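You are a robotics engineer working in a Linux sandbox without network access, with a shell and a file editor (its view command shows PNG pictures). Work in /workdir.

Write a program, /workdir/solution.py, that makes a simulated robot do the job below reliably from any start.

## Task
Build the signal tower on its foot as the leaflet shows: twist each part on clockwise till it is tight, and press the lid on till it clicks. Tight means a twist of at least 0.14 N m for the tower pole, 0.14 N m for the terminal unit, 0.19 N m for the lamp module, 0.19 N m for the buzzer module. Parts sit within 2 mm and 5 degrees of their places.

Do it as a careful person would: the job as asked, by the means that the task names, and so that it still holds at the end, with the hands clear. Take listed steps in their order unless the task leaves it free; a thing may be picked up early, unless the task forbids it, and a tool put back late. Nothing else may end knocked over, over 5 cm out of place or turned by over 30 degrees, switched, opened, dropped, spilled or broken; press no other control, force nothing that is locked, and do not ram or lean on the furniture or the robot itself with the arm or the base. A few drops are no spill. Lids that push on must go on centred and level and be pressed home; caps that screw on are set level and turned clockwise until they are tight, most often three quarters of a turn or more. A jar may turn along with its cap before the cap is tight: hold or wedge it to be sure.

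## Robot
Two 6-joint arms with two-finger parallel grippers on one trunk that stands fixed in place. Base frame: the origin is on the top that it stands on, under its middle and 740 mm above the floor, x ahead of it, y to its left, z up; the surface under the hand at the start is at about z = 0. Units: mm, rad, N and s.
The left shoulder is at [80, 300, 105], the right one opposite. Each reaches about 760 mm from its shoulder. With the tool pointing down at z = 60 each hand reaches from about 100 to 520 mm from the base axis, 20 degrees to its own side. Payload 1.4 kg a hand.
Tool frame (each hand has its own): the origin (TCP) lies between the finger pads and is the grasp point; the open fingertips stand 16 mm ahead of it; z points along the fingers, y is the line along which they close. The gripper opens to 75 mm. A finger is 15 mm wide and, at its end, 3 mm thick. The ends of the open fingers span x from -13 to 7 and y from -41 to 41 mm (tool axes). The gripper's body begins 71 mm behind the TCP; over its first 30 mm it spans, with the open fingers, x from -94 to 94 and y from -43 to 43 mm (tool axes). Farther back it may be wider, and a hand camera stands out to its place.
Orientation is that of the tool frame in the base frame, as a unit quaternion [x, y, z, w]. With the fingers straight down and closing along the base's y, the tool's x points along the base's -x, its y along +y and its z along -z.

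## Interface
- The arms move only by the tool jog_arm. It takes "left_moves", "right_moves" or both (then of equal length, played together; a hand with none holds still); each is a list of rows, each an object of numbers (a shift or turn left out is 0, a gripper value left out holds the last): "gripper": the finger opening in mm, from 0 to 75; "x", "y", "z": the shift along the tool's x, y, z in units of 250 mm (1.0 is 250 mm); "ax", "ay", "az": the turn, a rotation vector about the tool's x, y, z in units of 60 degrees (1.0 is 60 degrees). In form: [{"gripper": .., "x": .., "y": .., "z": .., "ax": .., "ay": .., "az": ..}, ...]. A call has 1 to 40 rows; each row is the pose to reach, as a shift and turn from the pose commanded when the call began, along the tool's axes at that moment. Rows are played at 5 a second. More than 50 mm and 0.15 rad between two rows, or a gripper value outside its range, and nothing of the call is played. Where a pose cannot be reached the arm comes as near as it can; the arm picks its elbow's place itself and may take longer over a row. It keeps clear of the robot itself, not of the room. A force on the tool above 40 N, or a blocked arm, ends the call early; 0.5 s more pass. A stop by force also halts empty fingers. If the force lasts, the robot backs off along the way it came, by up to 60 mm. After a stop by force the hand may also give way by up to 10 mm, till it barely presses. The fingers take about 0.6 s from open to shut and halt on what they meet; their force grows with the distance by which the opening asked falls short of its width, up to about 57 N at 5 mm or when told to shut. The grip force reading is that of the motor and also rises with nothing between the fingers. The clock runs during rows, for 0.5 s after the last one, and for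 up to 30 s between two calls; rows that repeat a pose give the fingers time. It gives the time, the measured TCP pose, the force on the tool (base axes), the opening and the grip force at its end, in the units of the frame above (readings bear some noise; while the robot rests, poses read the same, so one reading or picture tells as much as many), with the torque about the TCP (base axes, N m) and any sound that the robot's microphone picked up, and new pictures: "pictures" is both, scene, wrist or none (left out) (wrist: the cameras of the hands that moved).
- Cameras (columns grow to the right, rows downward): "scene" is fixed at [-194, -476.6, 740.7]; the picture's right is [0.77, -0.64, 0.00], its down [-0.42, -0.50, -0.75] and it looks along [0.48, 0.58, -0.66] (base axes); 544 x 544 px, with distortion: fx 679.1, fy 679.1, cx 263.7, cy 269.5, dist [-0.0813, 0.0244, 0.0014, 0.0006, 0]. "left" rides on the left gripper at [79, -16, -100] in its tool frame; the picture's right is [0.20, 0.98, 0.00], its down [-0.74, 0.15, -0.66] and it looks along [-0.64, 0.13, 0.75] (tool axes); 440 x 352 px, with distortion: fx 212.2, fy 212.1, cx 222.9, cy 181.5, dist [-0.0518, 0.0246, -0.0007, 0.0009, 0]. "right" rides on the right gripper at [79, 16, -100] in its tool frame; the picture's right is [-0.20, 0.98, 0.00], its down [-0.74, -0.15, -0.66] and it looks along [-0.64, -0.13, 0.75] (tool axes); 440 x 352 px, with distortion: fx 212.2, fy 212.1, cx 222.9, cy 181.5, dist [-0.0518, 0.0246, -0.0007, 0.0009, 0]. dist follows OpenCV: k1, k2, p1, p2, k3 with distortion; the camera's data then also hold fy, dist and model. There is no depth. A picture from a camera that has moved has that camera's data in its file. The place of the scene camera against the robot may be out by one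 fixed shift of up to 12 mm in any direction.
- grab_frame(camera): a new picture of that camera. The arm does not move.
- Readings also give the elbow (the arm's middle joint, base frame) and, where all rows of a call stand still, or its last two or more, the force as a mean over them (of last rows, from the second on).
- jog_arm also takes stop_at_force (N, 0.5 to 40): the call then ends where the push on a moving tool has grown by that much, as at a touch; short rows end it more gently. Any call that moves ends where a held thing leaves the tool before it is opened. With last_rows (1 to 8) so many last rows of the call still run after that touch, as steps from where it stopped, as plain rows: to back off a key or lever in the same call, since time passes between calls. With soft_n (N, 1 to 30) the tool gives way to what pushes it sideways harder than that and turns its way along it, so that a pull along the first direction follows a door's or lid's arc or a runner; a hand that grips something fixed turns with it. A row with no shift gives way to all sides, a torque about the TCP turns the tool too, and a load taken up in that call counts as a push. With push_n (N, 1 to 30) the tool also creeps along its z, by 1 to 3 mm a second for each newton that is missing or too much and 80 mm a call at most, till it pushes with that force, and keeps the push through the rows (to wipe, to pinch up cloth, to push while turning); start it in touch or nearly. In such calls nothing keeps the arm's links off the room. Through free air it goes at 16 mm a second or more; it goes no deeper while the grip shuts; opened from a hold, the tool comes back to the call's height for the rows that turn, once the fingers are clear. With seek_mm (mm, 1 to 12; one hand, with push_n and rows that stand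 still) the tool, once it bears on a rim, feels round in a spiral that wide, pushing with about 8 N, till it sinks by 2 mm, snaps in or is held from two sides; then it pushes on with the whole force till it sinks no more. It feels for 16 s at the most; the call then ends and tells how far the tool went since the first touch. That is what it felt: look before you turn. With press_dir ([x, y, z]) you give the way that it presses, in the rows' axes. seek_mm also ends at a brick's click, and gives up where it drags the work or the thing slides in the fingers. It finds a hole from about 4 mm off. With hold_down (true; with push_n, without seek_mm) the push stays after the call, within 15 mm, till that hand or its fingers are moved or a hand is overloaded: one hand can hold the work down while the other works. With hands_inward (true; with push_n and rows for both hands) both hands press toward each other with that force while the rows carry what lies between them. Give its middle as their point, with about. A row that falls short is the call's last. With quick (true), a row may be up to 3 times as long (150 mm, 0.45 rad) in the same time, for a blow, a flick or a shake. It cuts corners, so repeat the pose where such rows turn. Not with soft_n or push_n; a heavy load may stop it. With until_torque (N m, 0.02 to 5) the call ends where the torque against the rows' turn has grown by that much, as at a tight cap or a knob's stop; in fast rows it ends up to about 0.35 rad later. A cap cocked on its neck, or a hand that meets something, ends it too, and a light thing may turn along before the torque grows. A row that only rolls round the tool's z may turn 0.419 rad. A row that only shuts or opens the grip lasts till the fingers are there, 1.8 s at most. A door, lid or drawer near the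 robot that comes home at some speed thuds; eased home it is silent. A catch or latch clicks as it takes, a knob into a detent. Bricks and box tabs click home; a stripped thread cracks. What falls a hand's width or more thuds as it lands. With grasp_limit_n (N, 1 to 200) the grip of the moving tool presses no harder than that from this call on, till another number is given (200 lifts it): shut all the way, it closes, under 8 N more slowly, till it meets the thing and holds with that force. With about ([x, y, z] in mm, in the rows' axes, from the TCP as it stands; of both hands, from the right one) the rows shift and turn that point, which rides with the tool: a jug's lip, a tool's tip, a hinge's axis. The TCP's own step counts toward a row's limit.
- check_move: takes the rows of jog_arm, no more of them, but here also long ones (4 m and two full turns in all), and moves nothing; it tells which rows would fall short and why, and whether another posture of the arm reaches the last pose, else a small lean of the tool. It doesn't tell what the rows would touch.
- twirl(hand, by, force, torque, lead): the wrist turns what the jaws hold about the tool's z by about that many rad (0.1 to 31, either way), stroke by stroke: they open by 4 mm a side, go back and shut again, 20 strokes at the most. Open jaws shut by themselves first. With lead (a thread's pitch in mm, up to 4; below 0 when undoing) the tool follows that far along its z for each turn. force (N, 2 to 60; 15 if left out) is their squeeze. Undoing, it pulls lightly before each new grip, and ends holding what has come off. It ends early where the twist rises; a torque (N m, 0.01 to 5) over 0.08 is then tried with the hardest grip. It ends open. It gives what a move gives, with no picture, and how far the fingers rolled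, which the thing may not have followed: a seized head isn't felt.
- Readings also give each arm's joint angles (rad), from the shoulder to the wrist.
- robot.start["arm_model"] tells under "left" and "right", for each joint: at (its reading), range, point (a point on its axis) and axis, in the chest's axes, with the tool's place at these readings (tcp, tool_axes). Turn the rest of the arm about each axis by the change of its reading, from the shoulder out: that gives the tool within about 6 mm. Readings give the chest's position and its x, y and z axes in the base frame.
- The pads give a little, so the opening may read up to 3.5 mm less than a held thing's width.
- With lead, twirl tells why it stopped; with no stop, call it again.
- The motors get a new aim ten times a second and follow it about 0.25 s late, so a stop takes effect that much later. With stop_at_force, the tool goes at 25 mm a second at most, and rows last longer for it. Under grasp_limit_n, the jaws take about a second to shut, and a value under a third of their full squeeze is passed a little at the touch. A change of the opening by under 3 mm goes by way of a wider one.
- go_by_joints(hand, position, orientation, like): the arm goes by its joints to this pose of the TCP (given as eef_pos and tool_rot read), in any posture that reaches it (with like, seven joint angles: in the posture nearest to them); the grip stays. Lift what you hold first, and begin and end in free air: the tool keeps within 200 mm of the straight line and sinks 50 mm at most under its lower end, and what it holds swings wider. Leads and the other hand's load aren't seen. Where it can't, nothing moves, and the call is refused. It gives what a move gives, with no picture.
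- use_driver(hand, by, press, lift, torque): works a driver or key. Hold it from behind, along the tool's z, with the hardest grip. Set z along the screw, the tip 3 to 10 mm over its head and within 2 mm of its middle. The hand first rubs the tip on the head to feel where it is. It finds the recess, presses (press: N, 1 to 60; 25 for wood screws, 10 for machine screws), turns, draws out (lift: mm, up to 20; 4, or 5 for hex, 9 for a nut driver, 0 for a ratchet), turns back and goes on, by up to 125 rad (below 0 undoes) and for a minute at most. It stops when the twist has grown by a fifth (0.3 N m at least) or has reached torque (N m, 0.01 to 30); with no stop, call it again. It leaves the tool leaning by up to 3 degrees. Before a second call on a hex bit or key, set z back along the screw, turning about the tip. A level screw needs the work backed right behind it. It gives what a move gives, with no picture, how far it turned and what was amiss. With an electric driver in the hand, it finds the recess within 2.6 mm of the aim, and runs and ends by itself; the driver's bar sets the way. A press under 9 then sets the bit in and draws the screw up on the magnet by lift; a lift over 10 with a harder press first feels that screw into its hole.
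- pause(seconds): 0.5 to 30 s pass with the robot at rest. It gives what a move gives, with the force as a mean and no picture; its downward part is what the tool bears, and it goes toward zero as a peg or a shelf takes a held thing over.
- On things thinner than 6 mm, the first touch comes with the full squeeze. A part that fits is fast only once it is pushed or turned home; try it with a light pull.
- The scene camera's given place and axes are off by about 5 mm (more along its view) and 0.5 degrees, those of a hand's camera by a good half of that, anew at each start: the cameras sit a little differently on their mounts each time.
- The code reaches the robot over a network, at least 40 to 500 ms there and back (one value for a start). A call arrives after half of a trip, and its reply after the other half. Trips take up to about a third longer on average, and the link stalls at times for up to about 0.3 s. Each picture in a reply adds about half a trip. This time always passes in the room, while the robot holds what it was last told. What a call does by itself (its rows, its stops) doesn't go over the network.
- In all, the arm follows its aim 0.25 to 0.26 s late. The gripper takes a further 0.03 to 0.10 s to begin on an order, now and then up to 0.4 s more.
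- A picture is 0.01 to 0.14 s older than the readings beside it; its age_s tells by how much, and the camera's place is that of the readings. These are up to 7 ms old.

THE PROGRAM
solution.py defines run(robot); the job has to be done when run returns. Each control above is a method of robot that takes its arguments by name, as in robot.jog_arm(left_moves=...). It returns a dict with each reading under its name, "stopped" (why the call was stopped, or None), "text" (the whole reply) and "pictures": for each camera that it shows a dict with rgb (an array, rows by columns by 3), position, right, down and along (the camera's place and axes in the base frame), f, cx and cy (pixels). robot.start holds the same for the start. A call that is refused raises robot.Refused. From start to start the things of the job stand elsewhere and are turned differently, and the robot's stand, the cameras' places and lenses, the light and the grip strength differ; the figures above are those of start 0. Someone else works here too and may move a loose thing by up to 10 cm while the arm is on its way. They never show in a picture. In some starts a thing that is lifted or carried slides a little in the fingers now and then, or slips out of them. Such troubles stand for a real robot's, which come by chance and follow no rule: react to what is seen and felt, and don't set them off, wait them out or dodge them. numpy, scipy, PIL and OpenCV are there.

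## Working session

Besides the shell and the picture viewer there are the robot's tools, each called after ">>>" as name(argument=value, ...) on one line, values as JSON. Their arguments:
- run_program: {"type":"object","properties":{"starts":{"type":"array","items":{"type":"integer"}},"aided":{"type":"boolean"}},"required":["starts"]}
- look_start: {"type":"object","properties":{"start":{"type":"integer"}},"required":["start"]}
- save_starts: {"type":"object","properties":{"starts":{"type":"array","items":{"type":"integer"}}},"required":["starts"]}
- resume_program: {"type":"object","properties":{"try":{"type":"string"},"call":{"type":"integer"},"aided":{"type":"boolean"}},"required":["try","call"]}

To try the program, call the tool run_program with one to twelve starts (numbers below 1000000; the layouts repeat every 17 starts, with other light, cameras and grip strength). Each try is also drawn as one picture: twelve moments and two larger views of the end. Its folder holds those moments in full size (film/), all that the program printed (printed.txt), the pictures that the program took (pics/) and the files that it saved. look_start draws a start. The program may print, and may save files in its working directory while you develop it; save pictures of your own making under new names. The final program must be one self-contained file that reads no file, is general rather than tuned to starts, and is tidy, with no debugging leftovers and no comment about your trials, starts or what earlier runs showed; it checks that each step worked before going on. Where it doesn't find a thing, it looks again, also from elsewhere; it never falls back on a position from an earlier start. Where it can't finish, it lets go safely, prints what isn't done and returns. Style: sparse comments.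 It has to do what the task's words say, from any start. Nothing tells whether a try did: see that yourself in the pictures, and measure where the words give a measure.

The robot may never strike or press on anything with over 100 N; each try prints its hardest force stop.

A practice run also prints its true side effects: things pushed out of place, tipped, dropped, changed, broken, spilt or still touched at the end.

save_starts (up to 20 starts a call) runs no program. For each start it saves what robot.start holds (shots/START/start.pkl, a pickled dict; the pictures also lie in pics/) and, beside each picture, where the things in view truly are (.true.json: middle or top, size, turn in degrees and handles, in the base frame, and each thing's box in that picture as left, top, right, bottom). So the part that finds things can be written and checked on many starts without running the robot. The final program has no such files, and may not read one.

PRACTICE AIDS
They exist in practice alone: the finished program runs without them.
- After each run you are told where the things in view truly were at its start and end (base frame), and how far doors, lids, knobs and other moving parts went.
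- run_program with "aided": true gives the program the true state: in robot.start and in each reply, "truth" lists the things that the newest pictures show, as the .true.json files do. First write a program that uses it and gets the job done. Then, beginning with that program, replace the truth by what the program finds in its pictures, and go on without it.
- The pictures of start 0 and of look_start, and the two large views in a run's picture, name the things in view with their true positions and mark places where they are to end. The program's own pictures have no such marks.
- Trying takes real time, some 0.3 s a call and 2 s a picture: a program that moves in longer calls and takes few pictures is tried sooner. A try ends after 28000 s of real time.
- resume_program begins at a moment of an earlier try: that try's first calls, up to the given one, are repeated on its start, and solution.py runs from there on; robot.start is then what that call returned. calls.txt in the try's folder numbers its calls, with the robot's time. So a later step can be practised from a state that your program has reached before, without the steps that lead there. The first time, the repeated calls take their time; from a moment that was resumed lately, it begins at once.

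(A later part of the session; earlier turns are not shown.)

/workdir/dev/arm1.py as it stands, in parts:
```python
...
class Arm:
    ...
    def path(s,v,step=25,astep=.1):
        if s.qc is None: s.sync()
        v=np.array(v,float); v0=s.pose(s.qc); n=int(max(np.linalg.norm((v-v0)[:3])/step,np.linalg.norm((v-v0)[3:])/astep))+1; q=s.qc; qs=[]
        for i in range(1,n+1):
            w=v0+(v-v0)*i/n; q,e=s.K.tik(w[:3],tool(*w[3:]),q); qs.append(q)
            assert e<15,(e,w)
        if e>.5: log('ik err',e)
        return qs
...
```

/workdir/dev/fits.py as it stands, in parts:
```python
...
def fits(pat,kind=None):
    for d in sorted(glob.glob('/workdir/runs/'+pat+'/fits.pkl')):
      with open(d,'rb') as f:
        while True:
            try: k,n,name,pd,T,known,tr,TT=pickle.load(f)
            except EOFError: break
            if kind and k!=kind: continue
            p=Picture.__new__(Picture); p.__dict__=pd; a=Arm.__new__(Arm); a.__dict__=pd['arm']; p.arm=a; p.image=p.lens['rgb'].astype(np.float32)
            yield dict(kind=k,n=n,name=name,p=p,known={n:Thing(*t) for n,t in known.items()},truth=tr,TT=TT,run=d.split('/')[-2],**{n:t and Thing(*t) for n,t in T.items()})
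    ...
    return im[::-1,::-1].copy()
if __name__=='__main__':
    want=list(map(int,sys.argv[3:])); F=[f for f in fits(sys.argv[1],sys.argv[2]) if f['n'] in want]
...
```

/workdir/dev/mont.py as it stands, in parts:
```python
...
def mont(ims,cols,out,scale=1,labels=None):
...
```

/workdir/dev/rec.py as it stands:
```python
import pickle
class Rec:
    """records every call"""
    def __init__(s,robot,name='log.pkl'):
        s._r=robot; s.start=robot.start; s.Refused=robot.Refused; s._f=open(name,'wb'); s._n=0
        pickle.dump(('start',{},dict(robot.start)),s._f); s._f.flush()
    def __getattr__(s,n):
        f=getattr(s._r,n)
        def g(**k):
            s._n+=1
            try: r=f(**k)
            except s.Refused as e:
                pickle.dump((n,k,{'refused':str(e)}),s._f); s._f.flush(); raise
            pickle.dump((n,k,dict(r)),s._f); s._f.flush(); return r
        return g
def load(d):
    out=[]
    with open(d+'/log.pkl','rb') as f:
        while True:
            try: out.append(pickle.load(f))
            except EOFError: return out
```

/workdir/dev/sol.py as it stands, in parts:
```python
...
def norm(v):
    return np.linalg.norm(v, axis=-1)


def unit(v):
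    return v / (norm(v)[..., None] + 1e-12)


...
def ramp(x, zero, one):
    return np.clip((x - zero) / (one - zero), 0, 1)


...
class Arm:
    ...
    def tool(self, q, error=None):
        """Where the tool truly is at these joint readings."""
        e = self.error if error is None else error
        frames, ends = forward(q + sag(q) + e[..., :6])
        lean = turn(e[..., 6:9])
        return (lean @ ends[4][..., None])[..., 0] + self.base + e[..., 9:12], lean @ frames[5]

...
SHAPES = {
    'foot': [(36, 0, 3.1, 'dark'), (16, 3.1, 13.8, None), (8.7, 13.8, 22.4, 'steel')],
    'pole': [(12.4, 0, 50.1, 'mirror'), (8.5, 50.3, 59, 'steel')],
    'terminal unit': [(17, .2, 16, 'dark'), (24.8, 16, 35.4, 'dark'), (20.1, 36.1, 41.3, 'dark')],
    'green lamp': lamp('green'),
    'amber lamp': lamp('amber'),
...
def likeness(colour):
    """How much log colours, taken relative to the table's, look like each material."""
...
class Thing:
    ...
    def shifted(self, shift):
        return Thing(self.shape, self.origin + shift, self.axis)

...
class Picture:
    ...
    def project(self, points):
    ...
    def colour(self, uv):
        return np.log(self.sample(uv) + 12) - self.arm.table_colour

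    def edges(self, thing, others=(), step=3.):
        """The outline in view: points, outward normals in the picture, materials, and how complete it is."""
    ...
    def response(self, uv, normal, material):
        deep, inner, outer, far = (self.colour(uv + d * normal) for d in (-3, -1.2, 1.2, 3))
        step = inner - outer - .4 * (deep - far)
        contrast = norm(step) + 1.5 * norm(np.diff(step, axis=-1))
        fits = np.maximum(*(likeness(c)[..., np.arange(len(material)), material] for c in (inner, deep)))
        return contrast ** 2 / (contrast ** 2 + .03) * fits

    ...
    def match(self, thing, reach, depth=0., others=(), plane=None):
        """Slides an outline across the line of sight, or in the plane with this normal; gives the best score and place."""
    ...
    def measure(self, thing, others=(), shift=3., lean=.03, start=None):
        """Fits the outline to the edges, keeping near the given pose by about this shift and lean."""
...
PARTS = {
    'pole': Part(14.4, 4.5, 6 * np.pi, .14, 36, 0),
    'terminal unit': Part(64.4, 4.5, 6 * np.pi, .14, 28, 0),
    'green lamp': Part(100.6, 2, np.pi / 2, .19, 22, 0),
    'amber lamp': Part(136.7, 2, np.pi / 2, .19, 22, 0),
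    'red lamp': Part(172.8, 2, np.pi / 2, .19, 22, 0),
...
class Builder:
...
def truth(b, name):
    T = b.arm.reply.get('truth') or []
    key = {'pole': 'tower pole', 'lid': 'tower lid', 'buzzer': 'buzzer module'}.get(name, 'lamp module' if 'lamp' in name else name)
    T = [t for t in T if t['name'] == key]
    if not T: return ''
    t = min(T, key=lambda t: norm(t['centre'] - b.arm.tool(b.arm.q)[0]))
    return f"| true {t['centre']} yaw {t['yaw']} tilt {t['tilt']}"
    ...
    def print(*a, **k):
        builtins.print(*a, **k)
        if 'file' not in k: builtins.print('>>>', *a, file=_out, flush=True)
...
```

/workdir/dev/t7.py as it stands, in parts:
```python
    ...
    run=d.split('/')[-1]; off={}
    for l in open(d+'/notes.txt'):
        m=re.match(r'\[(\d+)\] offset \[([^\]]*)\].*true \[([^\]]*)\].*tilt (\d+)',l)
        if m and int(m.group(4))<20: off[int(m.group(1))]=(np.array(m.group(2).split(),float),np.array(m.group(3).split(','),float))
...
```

View /workdir/dev/v.png

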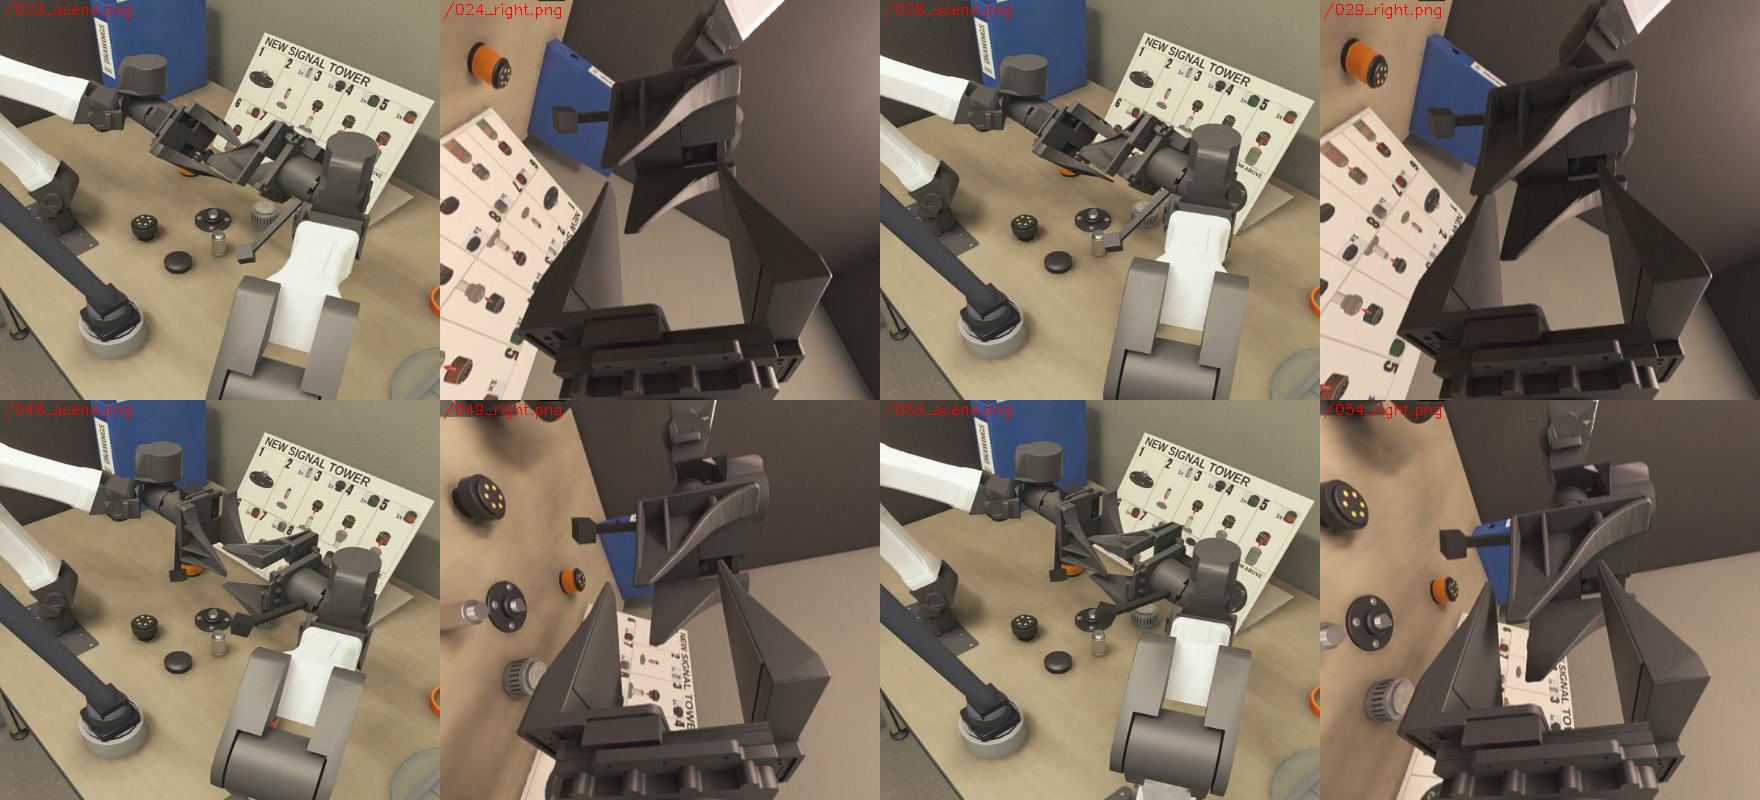

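```bash
cd /workdir/dev; rm -f v.png; cat > t10.py <<'EOF'
from fits import *
ims=[];lab=[]
for run in ['028_start2','028_start3','030_start15','030_start16','030_start12','030_start1']:
    F=[f for f in fits(run,'look') if f['name']=='buzzer']
    for f in F[:1]+F[1:2]+F[4:5]:
        im=f['p'].lens['rgb'][:,:,::-1]
        t=f['known'].get('buzzer'); c=f['p'].project(t.middle if t else f['p'].tool[0]); c=np.clip(c.astype(int),70,[370,280])
        ims.append(cv2.resize(im[c[1]-70:c[1]+70,c[0]-70:c[0]+70][::-1,::-1],None,fx=2,fy=2,interpolation=cv2.INTER_CUBIC)); lab.append(run[-7:]+' %d'%f['n'])
mont(ims,6,'v.png',1,lab)
EOF
python3 t10.py
```

```text
(no output)
```

View /workdir/dev/v.png

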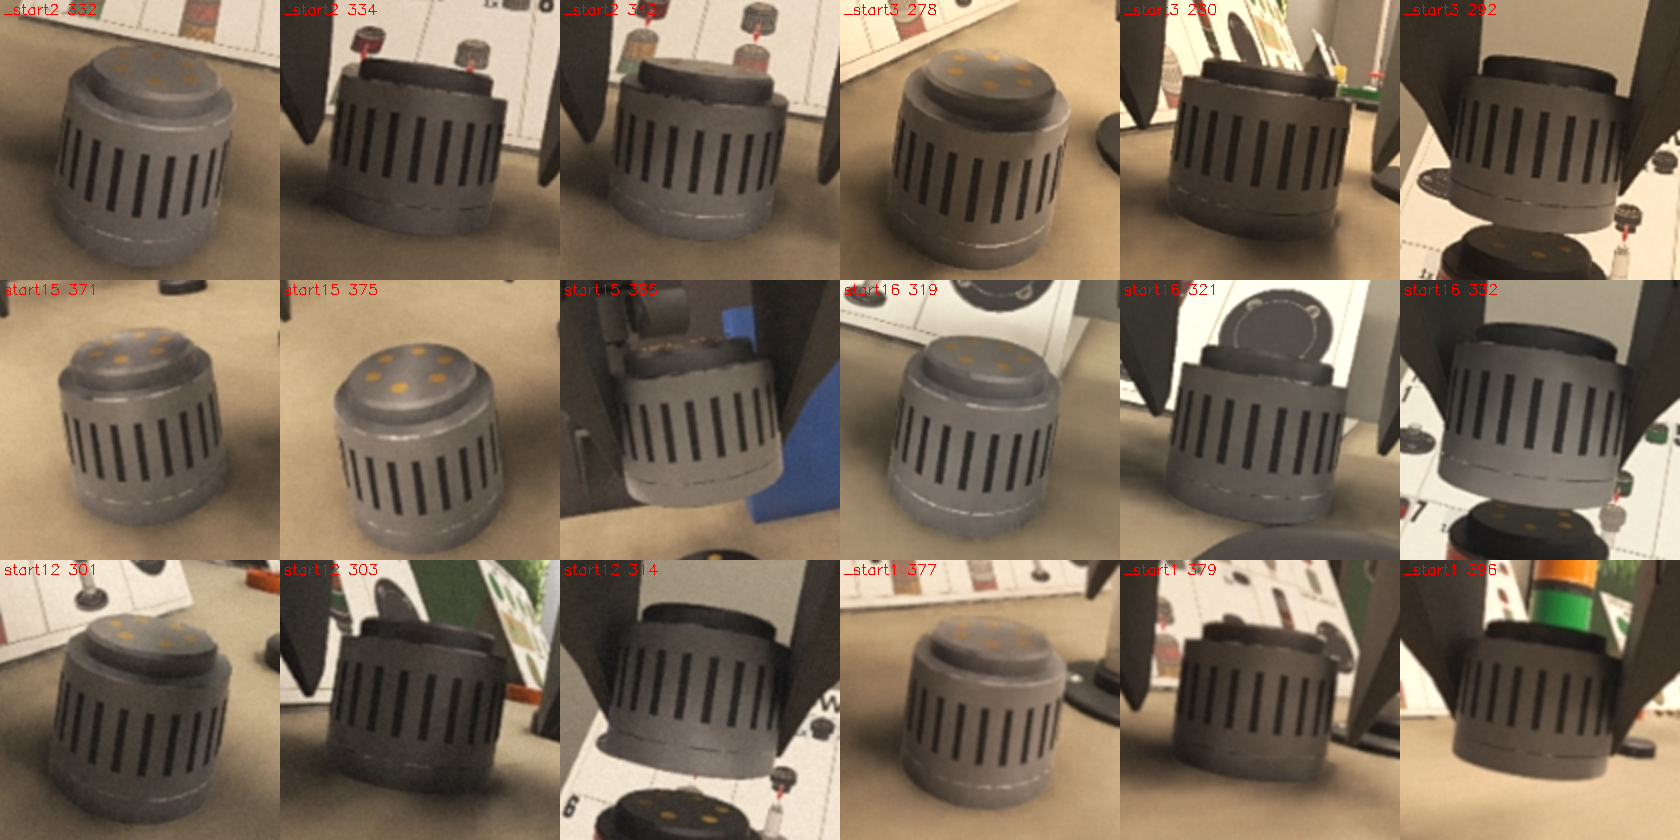

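```bash
cd /workdir/dev; cat t9.py; cat t8.py | head -30
```

```text
import sys,re,collections; sys.path.insert(0,'/workdir/dev')
from fits import *
np.set_printoptions(precision=2,suppress=True)
def lamp2(c): return [(24.8,.3,5.5,'dark'),(24.7,5.5,33.5,c),(24.7,33.5,35.2,'dark'),(19.9,35.9,40.7,'dark')]
NEW={'terminal unit':[(17.2,0,16.6,'dark'),(25,16.6,35.6,'dark'),(20.2,36.1,41.5,'dark')],'pole':[(12.3,.2,50,'mirror'),(8.45,50.3,58.9,'steel')],
 'green lamp':lamp2('green'),'amber lamp':lamp2('amber'),'red lamp':lamp2('red')}
out=collections.defaultdict(list); seen=set()
for f in fits('030*','follow'):
    n=f['name']
    if n not in NEW or f['after'].origin[2]<20 or (f['run'],n) in seen: continue
    seen.add((f['run'],n)); p=f['p']; t=f['after']; r=[]
    for S in (t.shape,NEW[n]):
        a=Thing(S,t.origin,t.axis)
        for _ in range(2): a=p.measure(a,(),3,.02).fitted
        r.append(a.origin)
    out[n].append((r[1]-r[0])[:2]@unit((t.origin-p.eye)[:2]))
for n,v in out.items(): print(n,np.mean(v).round(2),np.array(v))
def contrast(s): return norm(s)+1.5*norm(np.diff(s,axis=-1))
def mk(k):
    def response(self,uv,normal,material):
        deep,inner,outer,far=(self.colour(uv+d*normal) for d in (-3,-1.2,1.2,3))
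        c=contrast(inner-outer-.4*(deep-far))
        if k: c=np.minimum(c,k*contrast(deep-far))
        fits=np.maximum(*(likeness(x)[...,np.arange(len(material)),material] for x in (inner,deep)))
        return c**2/(c**2+.03)*fits
    return response
res=collections.defaultdict(list); seen=collections.Counter()
for f in fits('0[23][08]*','look'):
    n=f['name']; p=f['p']
    if n not in f['known'] or n in('green lamp','amber lamp') or 'tilt 0' not in f['truth']: continue
    t=f['known'][n]
    if norm(t.middle-p.eye)>200: continue
    seen[f['run'],n]+=1
    if seen[f['run'],n]==1: first=t
    if seen[f['run'],n]>2: continue
    t=Thing(SHAPES[n],first.origin); others=[x for m,x in f['known'].items() if m!=n]
    pts,nrm,mat,share=p.edges(t,others,5.)
    if share<.45: continue
    g=np.arange(-16,16.1,1.); sh=np.stack(np.meshgrid(g,g,[0]),-1).reshape(-1,3); row=[]
    for k in (0,1.,.6):
        s=mk(k)(p,p.project(pts+sh[:,None]),nrm,mat).mean(1); near=norm(sh)<4.5
        c=sh[near][s[near].argmax()]
        row+=[s[near].max(),s[near].max()/s[norm(sh-c)>5].max()]
    res[n].append(row)
for n,v in res.items():
    v=np.array(v); print(n,len(v),'score med',np.median(v[:,::2],0),'min',v[:,::2].min(0),'ratio med',np.median(v[:,1::2],0),'low',np.sort(v[:,1::2],0)[:4].T.round(2).tolist())
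import sys; sys.path.insert(0,'/workdir/dev')
from fits import *
ims=[];lab=[]
for run,n in (('030_start15',127),('030_start12',None),('030_start11','pole'),('028_start3',318)):
    F=[f for f in fits(run,'follow') if f['n']==n or (n is None and f['name']=='terminal unit') or f['name']==n]; f=F[-2 if len(F)>2 else -1]; p=f['p']
    p.lens=dict(p.lens,rgb=(255*(p.lens['rgb']/255.)**.6).astype(np.uint8))
    t=f['after']
    u=p.project((t.origin+t.axis*12)[None])[0]
    ims.append(draw(p,[t,None,f['known']['foot']],6,(u[1]-55,u[1]+65,u[0]-60,u[0]+60))); lab.append(f'{run[9:]} {f["n"]}')
mont(ims,2,'/workdir/dev/v.png',1,lab)
```

```bash
cd /workdir/dev; cat > t11.py <<'EOF'
import sys,re,collections,pickle; sys.path.insert(0,'/workdir/dev')
from fits import *
np.set_printoptions(precision=1,suppress=True,linewidth=200)
def dataset(pats):
    D=[]
    for d in sorted(sum([glob.glob('/workdir/runs/'+p) for p in pats],[])):
        run=d.split('/')[-1]; off={}
        for l in open(d+'/notes.txt'):
            m=re.match(r'\[(\d+)\] offset \[([^\]]*)\].*true \[([^\]]*)\].*tilt (\d+)',l)
            if m and int(m.group(4))<4: off[int(m.group(1))]=(np.array(m.group(2).split(),float),np.array(m.group(3).split(','),float))
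        F={f['n']:f for f in fits(run,'follow')}
        tw=[t['centre'] for f in F.values() if f['name']!='pole' for t in f['TT'] if t['name']=='tower pole']
        if not tw: continue
        tw=np.array(tw[-1][:2]); cnt=collections.Counter()
        for n,f in F.items():
            if n in off and off[n][0][2]<30 and cnt[f['name']]<3 and f['after']:
                o,t=off[n]; seat=f['after'].origin-o; cnt[f['name']]+=1
                true=seat+np.r_[t[:2]-tw,t[2]-PARTS[f['name']].seat-f['after'].height/2]
                D.append((run,n,f['name'],f['p'],true))
    return D
if __name__=='__main__':
    D=[d for d in dataset(['028*','030*']) if d[2]=='buzzer']; print(len(D))
    S={'old':SHAPES['buzzer'],
     'gap':[(24.9,.1,12,'steel'),(24.9,12,28,None),(24.9,28,35.3,'steel'),(20.1,36.1,41.1,'grey')],
     'gap+seam':[(24.9,.1,5.5,'steel'),(24.9,5.5,12,'steel'),(24.9,12,28,None),(24.9,28,35.3,'steel'),(20.1,36.1,41.1,'grey')],
     'seam':[(24.9,.1,5.5,'steel'),(24.9,5.5,35.3,'steel'),(20.1,36.1,41.1,'grey')],
     'slots':[(24.9,.1,12,'steel'),(24.9,12,28,'dark'),(24.9,28,35.3,'steel'),(20.1,36.1,41.1,'grey')],
     'gap2':[(24.7,.3,12,'steel'),(24.7,12,28,None),(24.7,28,35.2,'steel'),(19.9,35.9,40.7,'grey')],
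    }
    for k,shape in S.items():
        E=[];R=[]
        for run,n,name,p,true in D:
            t=Thing(shape,true); ray=unit(t.middle-p.eye); e=[]
            for d in (-4,0,4):
                a=t.shifted(d*ray)
                for _ in range(2): a=p.measure(a,(),3,.02).fitted
                e.append((a.origin-true)@ray)
            E.append(e)
            pts,nrm,mat,share=p.edges(t,(),5.); g=np.arange(-24,24.1,1.)
            sh=np.stack(np.meshgrid(g,[0],g),-1).reshape(-1,3)@p.tool[1].T
            s=p.response(p.project(pts+sh[:,None]),nrm,mat).mean(1); near=norm(sh)<4.5
            R.append([s[near].max(),s[near].max()/s[norm(sh)>7].max()])
        E=np.array(E);R=np.array(R); print(k,'med',np.median(E,0),'sd',E.std(0),'max',abs(E).max(0),'score %.2f min %.2f ratio %.2f'%(np.median(R[:,0]),R[:,0].min(),np.median(R[:,1])),np.sort(R[:,1])[:5].round(2).tolist()); print('   ',E[::2,1])
EOF
python3 t11.py
```

```text
29
old med [-1.  -0.9  0.6] sd [0.9 0.7 2.6] max [3.7 2.1 7.6] score 0.72 min 0.54 ratio 1.11 [1.0299999713897705, 1.0299999713897705, 1.0399999618530273, 1.0499999523162842, 1.0499999523162842]
    [-2.1  0.  -0.6  0.1 -1.  -1.2 -1.8 -1.2 -1.5 -0.1 -0.  -0.2 -1.  -0.5 -2.1]
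gap med [-1.2 -0.9 -0.4] sd [1.  0.7 1.7] max [3.6 3.4 5.7] score 0.60 min 0.47 ratio 1.13 [1.0199999809265137, 1.0299999713897705, 1.0399999618530273, 1.0499999523162842, 1.0700000524520874]
    [-1.5 -0.6 -0.6 -0.3 -1.  -1.1 -1.2 -1.2 -1.6 -0.1 -0.1 -0.2 -1.  -0.6 -1.6]
gap+seam med [-1.1 -0.5  0.7] sd [1.  0.8 1.4] max [3.8 2.6 3. ] score 0.55 min 0.40 ratio 1.11 [0.9700000286102295, 1.0, 1.0099999904632568, 1.0099999904632568, 1.0299999713897705]
    [-1.4  0.3 -0.1  0.7  0.3 -0.  -1.8 -1.2 -1.7 -0.5 -1.9 -0.1 -0.2 -0.8 -1.7]
seam med [-0.6 -0.3  2.6] sd [1.  0.7 1.5] max [3.8 2.  4.9] score 0.62 min 0.46 ratio 1.08 [0.9399999976158142, 0.9800000190734863, 1.0099999904632568, 1.0199999809265137, 1.0199999809265137]
    [-1.5  0.4 -0.1  1.   0.  -0.2 -1.2 -0.9 -1.2 -0.2  0.2  0.   0.2 -0.6 -1.8]
slots med [-1.1 -0.5  0.4] sd [0.9 0.9 1.9] max [3.6 2.5 6.1] score 0.57 min 0.43 ratio 1.10 [1.0199999809265137, 1.0199999809265137, 1.0299999713897705, 1.0499999523162842, 1.059999942779541]
    [-1.5 -0.4  0.2 -0.   0.7  1.  -1.6 -1.1 -1.7 -0.3 -2.5 -0.7  0.3 -1.1 -1.8]
gap2 med [-2.4 -2.1 -1.1] sd [0.9 0.9 1.8] max [4.9 4.4 4.3] score 0.60 min 0.47 ratio 1.11 [1.0, 1.0399999618530273, 1.059999942779541, 1.059999942779541, 1.0700000524520874]
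    [-2.6 -2.3 -1.2 -0.2 -2.1 -1.7 -2.8 -2.5 -3.  -1.2 -1.2 -1.5 -2.1 -2.2 -3. ]
```

```bash
cd /workdir; for r in 028_start2 030_start15 030_start16; do echo == $r; grep -E 'buzzer' runs/$r/notes.txt | grep -E 'plan|locate|>>>|follow' | cut -c1-130 | head -9; done; grep -h 'locate' runs/0{28,30}*/notes.txt | awk '{$1="";print}' | python3 -c "
import sys,re,collections,numpy as np
R=collections.defaultdict(list)
for l in sys.stdin:
    m=re.match(r' locate (.*) ([\d.]+) \[(.*)\]',l)
    if m: R[m.group(1)].append(np.array(m.group(3).split(),float))
for n,v in R.items():
    v=np.array(v); d=np.linalg.norm(v,axis=1); print(n,len(v),np.percentile(d,[50,80,95,100]).round(1),'z',np.percentile(v[:,2],[5,50,95]).round(1))
"
```

```text
== 028_start2
[328] plan buzzer 1.5 left [0.84 0.25 0.06] [ 1.25  0.25 -1.49] None
[332] locate buzzer 0.36 [ 0.8 -1.7  0.7]
[334] locate buzzer 0.32 [8.2 7.4 0.4]
>>> buzzer: it has been moved
[337] plan buzzer 1.8 left [0.7  0.22 0.06] [ 1.2   0.13 -1.37] None
[339] locate buzzer 0.48 [-9.4 -7.9 -0.4]
>>> buzzer: it has been moved
[341] plan buzzer 1.7 left [0.7  0.29 0.06] [ 1.2   0.13 -1.37] None
[343] locate buzzer 0.48 [ 0.5  1.1 -0.2]
== 030_start15
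[369] plan buzzer 1.5 right [0.84 0.25 1.26] [1.22 1.82 0.02] None
[371] locate buzzer 0.4 [4.6 6.9 0.2]
>>> buzzer: it has been moved
[373] plan buzzer 2.1 right [0.7  0.39 1.26] [1.24 1.64 0.2 ] None
[375] locate buzzer 0.47 [-3.6 -6.1  0.1]
[377] locate buzzer 0.61 [-1.   0.9  0.2]
[382] follow buzzer [0.6  0.54] [ 0.1 -0.  -0.2] [ 0.5  0.4 -0.1] [ 0.   0.6 -0. ] 48.8
[385] follow buzzer [0.59 0.5 ] [ 0.2 -1.7  0.7] [-0.1 -0.2  0.3] [-0.  -0.5 -0. ] 48.8
[385] follow buzzer [0.59 0.49] [ 0.2 -1.6  0.7] [ 0.  -0.1  0.1] [ 0.1 -0.2 -0. ] 48.8
== 030_start16
[316] plan buzzer 1.8 left [0.84 0.51 0.16] [ 1.28  0.21 -1.47] None
[319] locate buzzer 0.36 [6.9 2.  0.5]
[321] locate buzzer 0.54 [ 4.5  1.8 -1.2]
[327] follow buzzer [0.59 0.49] [2.5 0.4 2.9] [-0.  -0.5  1.5] [-0.2  0.  -0. ] 47.5
[330] follow buzzer [0.59 0.56] [-9.4 -2.1 -0.6] [0. 0. 0.] [-0.2  0.1 -0. ] 47.5
[330] follow buzzer [0.59 0.57] [-9.4 -2.1 -0.6] [ 0.1  0.1 -0. ] [-0.1  0.  -0. ] 47.5
[332] follow buzzer [0.61 0.56] [-9.5 -2.1 -0.7] [0.1 0.  0.1] [-0.1  0.1  0. ] 47.5
[332] follow buzzer [0.61 0.55] [-10.3  -2.3  -1.4] [ 0.1  0.  -0.1] [-0.  0.  0.] 47.5
[335] follow buzzer [0.6  0.55] [-11.9  -2.6  -1.3] [-0. -0. -0.] [-0.  -0.1  0. ] 47.5
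pole 30 [1.3 2.3 3.3 3.9] z [-1.7 -0.4  1.1]
terminal unit 43 [1.7 2.7 6.3 8.1] z [-1.2  0.2  1. ]
green lamp 26 [1.2 2.1 2.5 2.7] z [-1.1  0.1  0.8]
amber lamp 33 [1.6 2.9 3.4 4.2] z [-0.7  0.5  1.5]
red lamp 28 [1.1 2.1 2.9 3.6] z [-1.1  0.2  0.8]
buzzer 34 [ 2.5  6.2  9.3 12.3] z [-0.8  0.2  0.9]
lid 18 [1.4 1.9 3.  4.6] z [-0.4  0.   1. ]
```

```bash
cd /workdir/dev; cat > t12.py <<'EOF'
import sys,re,collections; sys.path.insert(0,'/workdir/dev')
from fits import *
import sol
np.set_printoptions(precision=2,suppress=True,linewidth=200)
D=[]; seen=collections.Counter()
for f in fits('0[23][078]*','look'):
    n=f['name']; p=f['p']
    if n!='buzzer' or n not in f['known'] or 'tilt 0' not in f['truth']: continue
    t=f['known'][n]
    if norm(t.middle-p.eye)>200: continue
    seen[f['run'],n]+=1
    if seen[f['run'],n]==1: first=t
    if seen[f['run'],n]<=3 and 'true' in f['truth'] and ', 21.0]' in f['truth']: D.append((p,first.origin,[x for m,x in f['known'].items() if m!=n]))
print(len(D))
def sh(a,b): return {'old':[(24.9,.1,35.3,a),(20.1,36.1,41.1,b)],
     'gap':[(24.9,.1,12,a),(24.9,12,28,None),(24.9,28,35.3,a),(20.1,36.1,41.1,b)],
     'gap+seam':[(24.9,.1,5.5,a),(24.9,5.5,12,a),(24.9,12,28,None),(24.9,28,35.3,a),(20.1,36.1,41.1,b)],
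     'seam':[(24.9,.1,5.5,a),(24.9,5.5,35.3,a),(20.1,36.1,41.1,b)]}
def contrast(s,k): return norm(s)+k*norm(np.diff(s,axis=-1))
def mk(k,outside):
    def response(self,uv,normal,material):
        deep,inner,outer,far=(self.colour(uv+d*normal) for d in (-3,-1.2,1.2,3))
        c=contrast(inner-outer-.4*(deep-far),k)
        L=[likeness(x)[...,np.arange(len(material)),material] for x in (inner,deep,far)]
        return c**2/(c**2+.03)*np.maximum(L[0],L[1])*(1-outside*L[2])
    return response
g=np.arange(-16,16.1,1.); S=np.stack(np.meshgrid(g,g,[0]),-1).reshape(-1,3)
for key,shape in sh('steel','grey').items():
  for k,o in ((1.5,0),(4,0),(1.5,.5),(4,.5)):
    R=[]
    for p,origin,others in D:
        pts,nrm,mat,share=p.edges(Thing(shape,origin),others,5.)
        s=mk(k,o)(p,p.project(pts+S[:,None]),nrm,mat).mean(1); near=norm(S)<4.5; c=S[near][s[near].argmax()]
        R.append([s[near].max(),s[near].max()/s[norm(S-c)>5].max()])
    R=np.array(R); print(key,k,o,'score',np.median(R[:,0]).round(2),R[:,0].min().round(2),'ratio',np.median(R[:,1]).round(2),np.sort(R[:,1])[:6])
EOF
python3 t12.py
```

```text
27
old 1.5 0 score 0.49 0.3 ratio 1.09 [0.96 0.97 1.   1.01 1.01 1.02]
old 4 0 score 0.57 0.4 ratio 1.08 [0.97 1.01 1.01 1.01 1.02 1.02]
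old 1.5 0.5 score 0.34 0.22 ratio 1.11 [0.98 0.98 0.99 1.   1.05 1.05]
old 4 0.5 score 0.4 0.29 ratio 1.11 [0.99 1.01 1.05 1.05 1.05 1.05]
gap 1.5 0 score 0.46 0.29 ratio 1.07 [0.96 0.99 0.99 0.99 1.   1.02]
gap 4 0 score 0.52 0.38 ratio 1.08 [0.98 0.98 0.99 1.   1.02 1.02]
gap 1.5 0.5 score 0.3 0.21 ratio 1.1 [0.98 0.98 1.   1.02 1.03 1.04]
gap 4 0.5 score 0.35 0.27 ratio 1.08 [0.99 1.01 1.02 1.02 1.04 1.04]
gap+seam 1.5 0 score 0.43 0.31 ratio 1.04 [0.88 0.89 0.92 0.94 0.95 0.95]
gap+seam 4 0 score 0.51 0.39 ratio 1.05 [0.92 0.95 0.95 0.98 0.98 0.99]
gap+seam 1.5 0.5 score 0.29 0.21 ratio 1.07 [0.92 0.95 0.96 0.97 0.97 1.  ]
gap+seam 4 0.5 score 0.34 0.27 ratio 1.06 [0.97 1.   1.   1.01 1.01 1.02]
seam 1.5 0 score 0.46 0.32 ratio 1.07 [0.87 0.91 0.92 0.92 0.95 0.96]
seam 4 0 score 0.53 0.39 ratio 1.04 [0.94 0.96 0.97 0.98 0.98 0.99]
seam 1.5 0.5 score 0.31 0.22 ratio 1.09 [0.91 0.93 0.96 0.96 0.98 0.98]
seam 4 0.5 score 0.37 0.28 ratio 1.07 [0.99 1.   1.01 1.01 1.03 1.04]
```

```bash
cd /workdir/dev; cat > t13.py <<'EOF'
import sys,re,collections; sys.path.insert(0,'/workdir/dev')
from fits import *
np.set_printoptions(precision=2,suppress=True,linewidth=200)
D=collections.defaultdict(list); seen=collections.Counter()
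for f in fits('0[23][078]*','look'):
    n=f['name']; p=f['p']
    if n not in f['known'] or 'tilt 0' not in f['truth'] or n in ('green lamp','amber lamp'): continue
    t=f['known'][n]
    if norm(t.middle-p.eye)>200: continue
    seen[f['run'],n]+=1
    if seen[f['run'],n]==1: first=t
    if seen[f['run'],n]<=2: D[n].append((p,first.origin,[x for m,x in f['known'].items() if m!=n]))
g=np.arange(-16,16.1,1.); S=np.stack(np.meshgrid(g,g,[0]),-1).reshape(-1,3)
def hue(c): return ramp(abs(c[...,2]-c[...,0]),.15,.05)*ramp(abs(c[...,0]-c[...,1]),.12,.06)
for n in D:
  out=collections.defaultdict(list)
  for p,origin,others in D[n]:
    pts,normal,material,share=p.edges(Thing(SHAPES[n],origin),others,5.)
    uv=p.project(pts+S[:,None])
    deep,inner,outer,far=(p.colour(uv+d*normal) for d in (-3,-1.2,1.2,3))
    step=inner-outer-.4*(deep-far); c=norm(step)+1.5*norm(np.diff(step,axis=-1)); e=c**2/(c**2+.03)
    LL=[likeness(x) for x in (inner,deep,far)]; fit=np.maximum(*(l[...,np.arange(len(material)),material] for l in LL[:2]))
    T=LL[2][...,-1]*(1-LL[1][...,-1]); H=np.maximum(hue(far)-hue(deep),0)
    ch=deep-far; ch=norm(np.diff(ch,axis=-1)); ch=ch**2/(ch**2+.1**2)
    for k,s in dict(old=e*fit,T3=fit*(.7*e+.3*T),H3=fit*(.7*e+.3*H),H5=fit*(.5*e+.5*H),eH=fit*e*(.5+.5*H),ch=fit*(.6*e+.4*ch),ech=fit*e*(.5+.5*ch)).items():
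        s=s.mean(1); near=norm(S)<4.5; c=S[near][s[near].argmax()]
        out[k].append([s[near].max(),s[near].max()/s[norm(S-c)>5].max()])
  print(n,len(D[n]))
  for k,R in out.items():
    R=np.array(R); print('  ',k,'score',np.median(R[:,0]).round(2),R[:,0].min().round(2),'ratio',np.median(R[:,1]).round(2),np.sort(R[:,1])[:6])
EOF
python3 t13.py
```

```text
pole 32
   old score 0.47 0.21 ratio 1.41 [1.16 1.21 1.22 1.26 1.27 1.28]
   T3 score 0.39 0.19 ratio 1.32 [1.15 1.16 1.21 1.24 1.25 1.25]
   H3 score 0.39 0.2 ratio 1.34 [1.15 1.24 1.24 1.24 1.24 1.25]
   H5 score 0.36 0.19 ratio 1.28 [1.07 1.12 1.13 1.19 1.2  1.2 ]
   eH score 0.3 0.12 ratio 1.34 [1.17 1.18 1.2  1.23 1.24 1.25]
   ch score 0.37 0.21 ratio 1.41 [1.17 1.21 1.24 1.26 1.3  1.3 ]
   ech score 0.3 0.13 ratio 1.45 [1.2  1.25 1.27 1.27 1.3  1.31]
terminal unit 32
   old score 0.66 0.46 ratio 1.45 [1.02 1.16 1.18 1.2  1.22 1.27]
   T3 score 0.59 0.4 ratio 1.44 [1.06 1.16 1.17 1.19 1.21 1.24]
   H3 score 0.59 0.41 ratio 1.44 [1.05 1.17 1.17 1.19 1.27 1.29]
   H5 score 0.55 0.37 ratio 1.44 [1.04 1.19 1.2  1.24 1.31 1.33]
   eH score 0.49 0.32 ratio 1.55 [1.07 1.19 1.2  1.21 1.29 1.29]
   ch score 0.55 0.4 ratio 1.41 [1.01 1.2  1.2  1.21 1.24 1.26]
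   ech score 0.47 0.31 ratio 1.49 [1.09 1.23 1.23 1.24 1.25 1.27]
red lamp 26
   old score 0.66 0.46 ratio 1.54 [0.99 1.04 1.06 1.07 1.08 1.09]
   T3 score 0.53 0.37 ratio 1.55 [1.04 1.07 1.11 1.11 1.12 1.12]
   H3 score 0.54 0.37 ratio 1.52 [1.06 1.06 1.12 1.12 1.12 1.15]
   H5 score 0.47 0.32 ratio 1.54 [1.13 1.14 1.15 1.15 1.16 1.17]
   eH score 0.43 0.29 ratio 1.61 [1.08 1.1  1.13 1.15 1.16 1.17]
   ch score 0.65 0.51 ratio 1.54 [0.99 1.04 1.07 1.09 1.1  1.11]
   ech score 0.58 0.43 ratio 1.68 [0.99 1.04 1.07 1.07 1.08 1.13]
buzzer 24
   old score 0.5 0.3 ratio 1.09 [0.97 1.   1.01 1.01 1.02 1.02]
   T3 score 0.45 0.33 ratio 1.14 [1.02 1.04 1.05 1.06 1.06 1.06]
   H3 score 0.46 0.33 ratio 1.15 [1.03 1.04 1.05 1.05 1.07 1.07]
   H5 score 0.42 0.33 ratio 1.21 [1.04 1.04 1.08 1.1  1.11 1.12]
   eH score 0.35 0.23 ratio 1.15 [1.04 1.04 1.04 1.04 1.06 1.07]
   ch score 0.41 0.3 ratio 1.15 [1.03 1.03 1.04 1.05 1.07 1.07]
   ech score 0.33 0.21 ratio 1.12 [0.99 1.02 1.03 1.03 1.04 1.05]
lid 18
   old score 0.63 0.48 ratio 1.58 [0.88 1.13 1.16 1.18 1.19 1.2 ]
   T3 score 0.6 0.46 ratio 1.52 [0.9  1.08 1.11 1.17 1.21 1.23]
   H3 score 0.61 0.48 ratio 1.49 [0.9  1.16 1.18 1.21 1.28 1.29]
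   H5 score 0.6 0.45 ratio 1.43 [0.93 1.18 1.18 1.2  1.23 1.25]
   eH score 0.52 0.4 ratio 1.62 [0.91 1.24 1.32 1.32 1.35 1.39]
   ch score 0.56 0.45 ratio 1.56 [0.95 1.14 1.15 1.16 1.23 1.26]
   ech score 0.47 0.35 ratio 1.69 [0.93 1.17 1.21 1.25 1.31 1.33]
```

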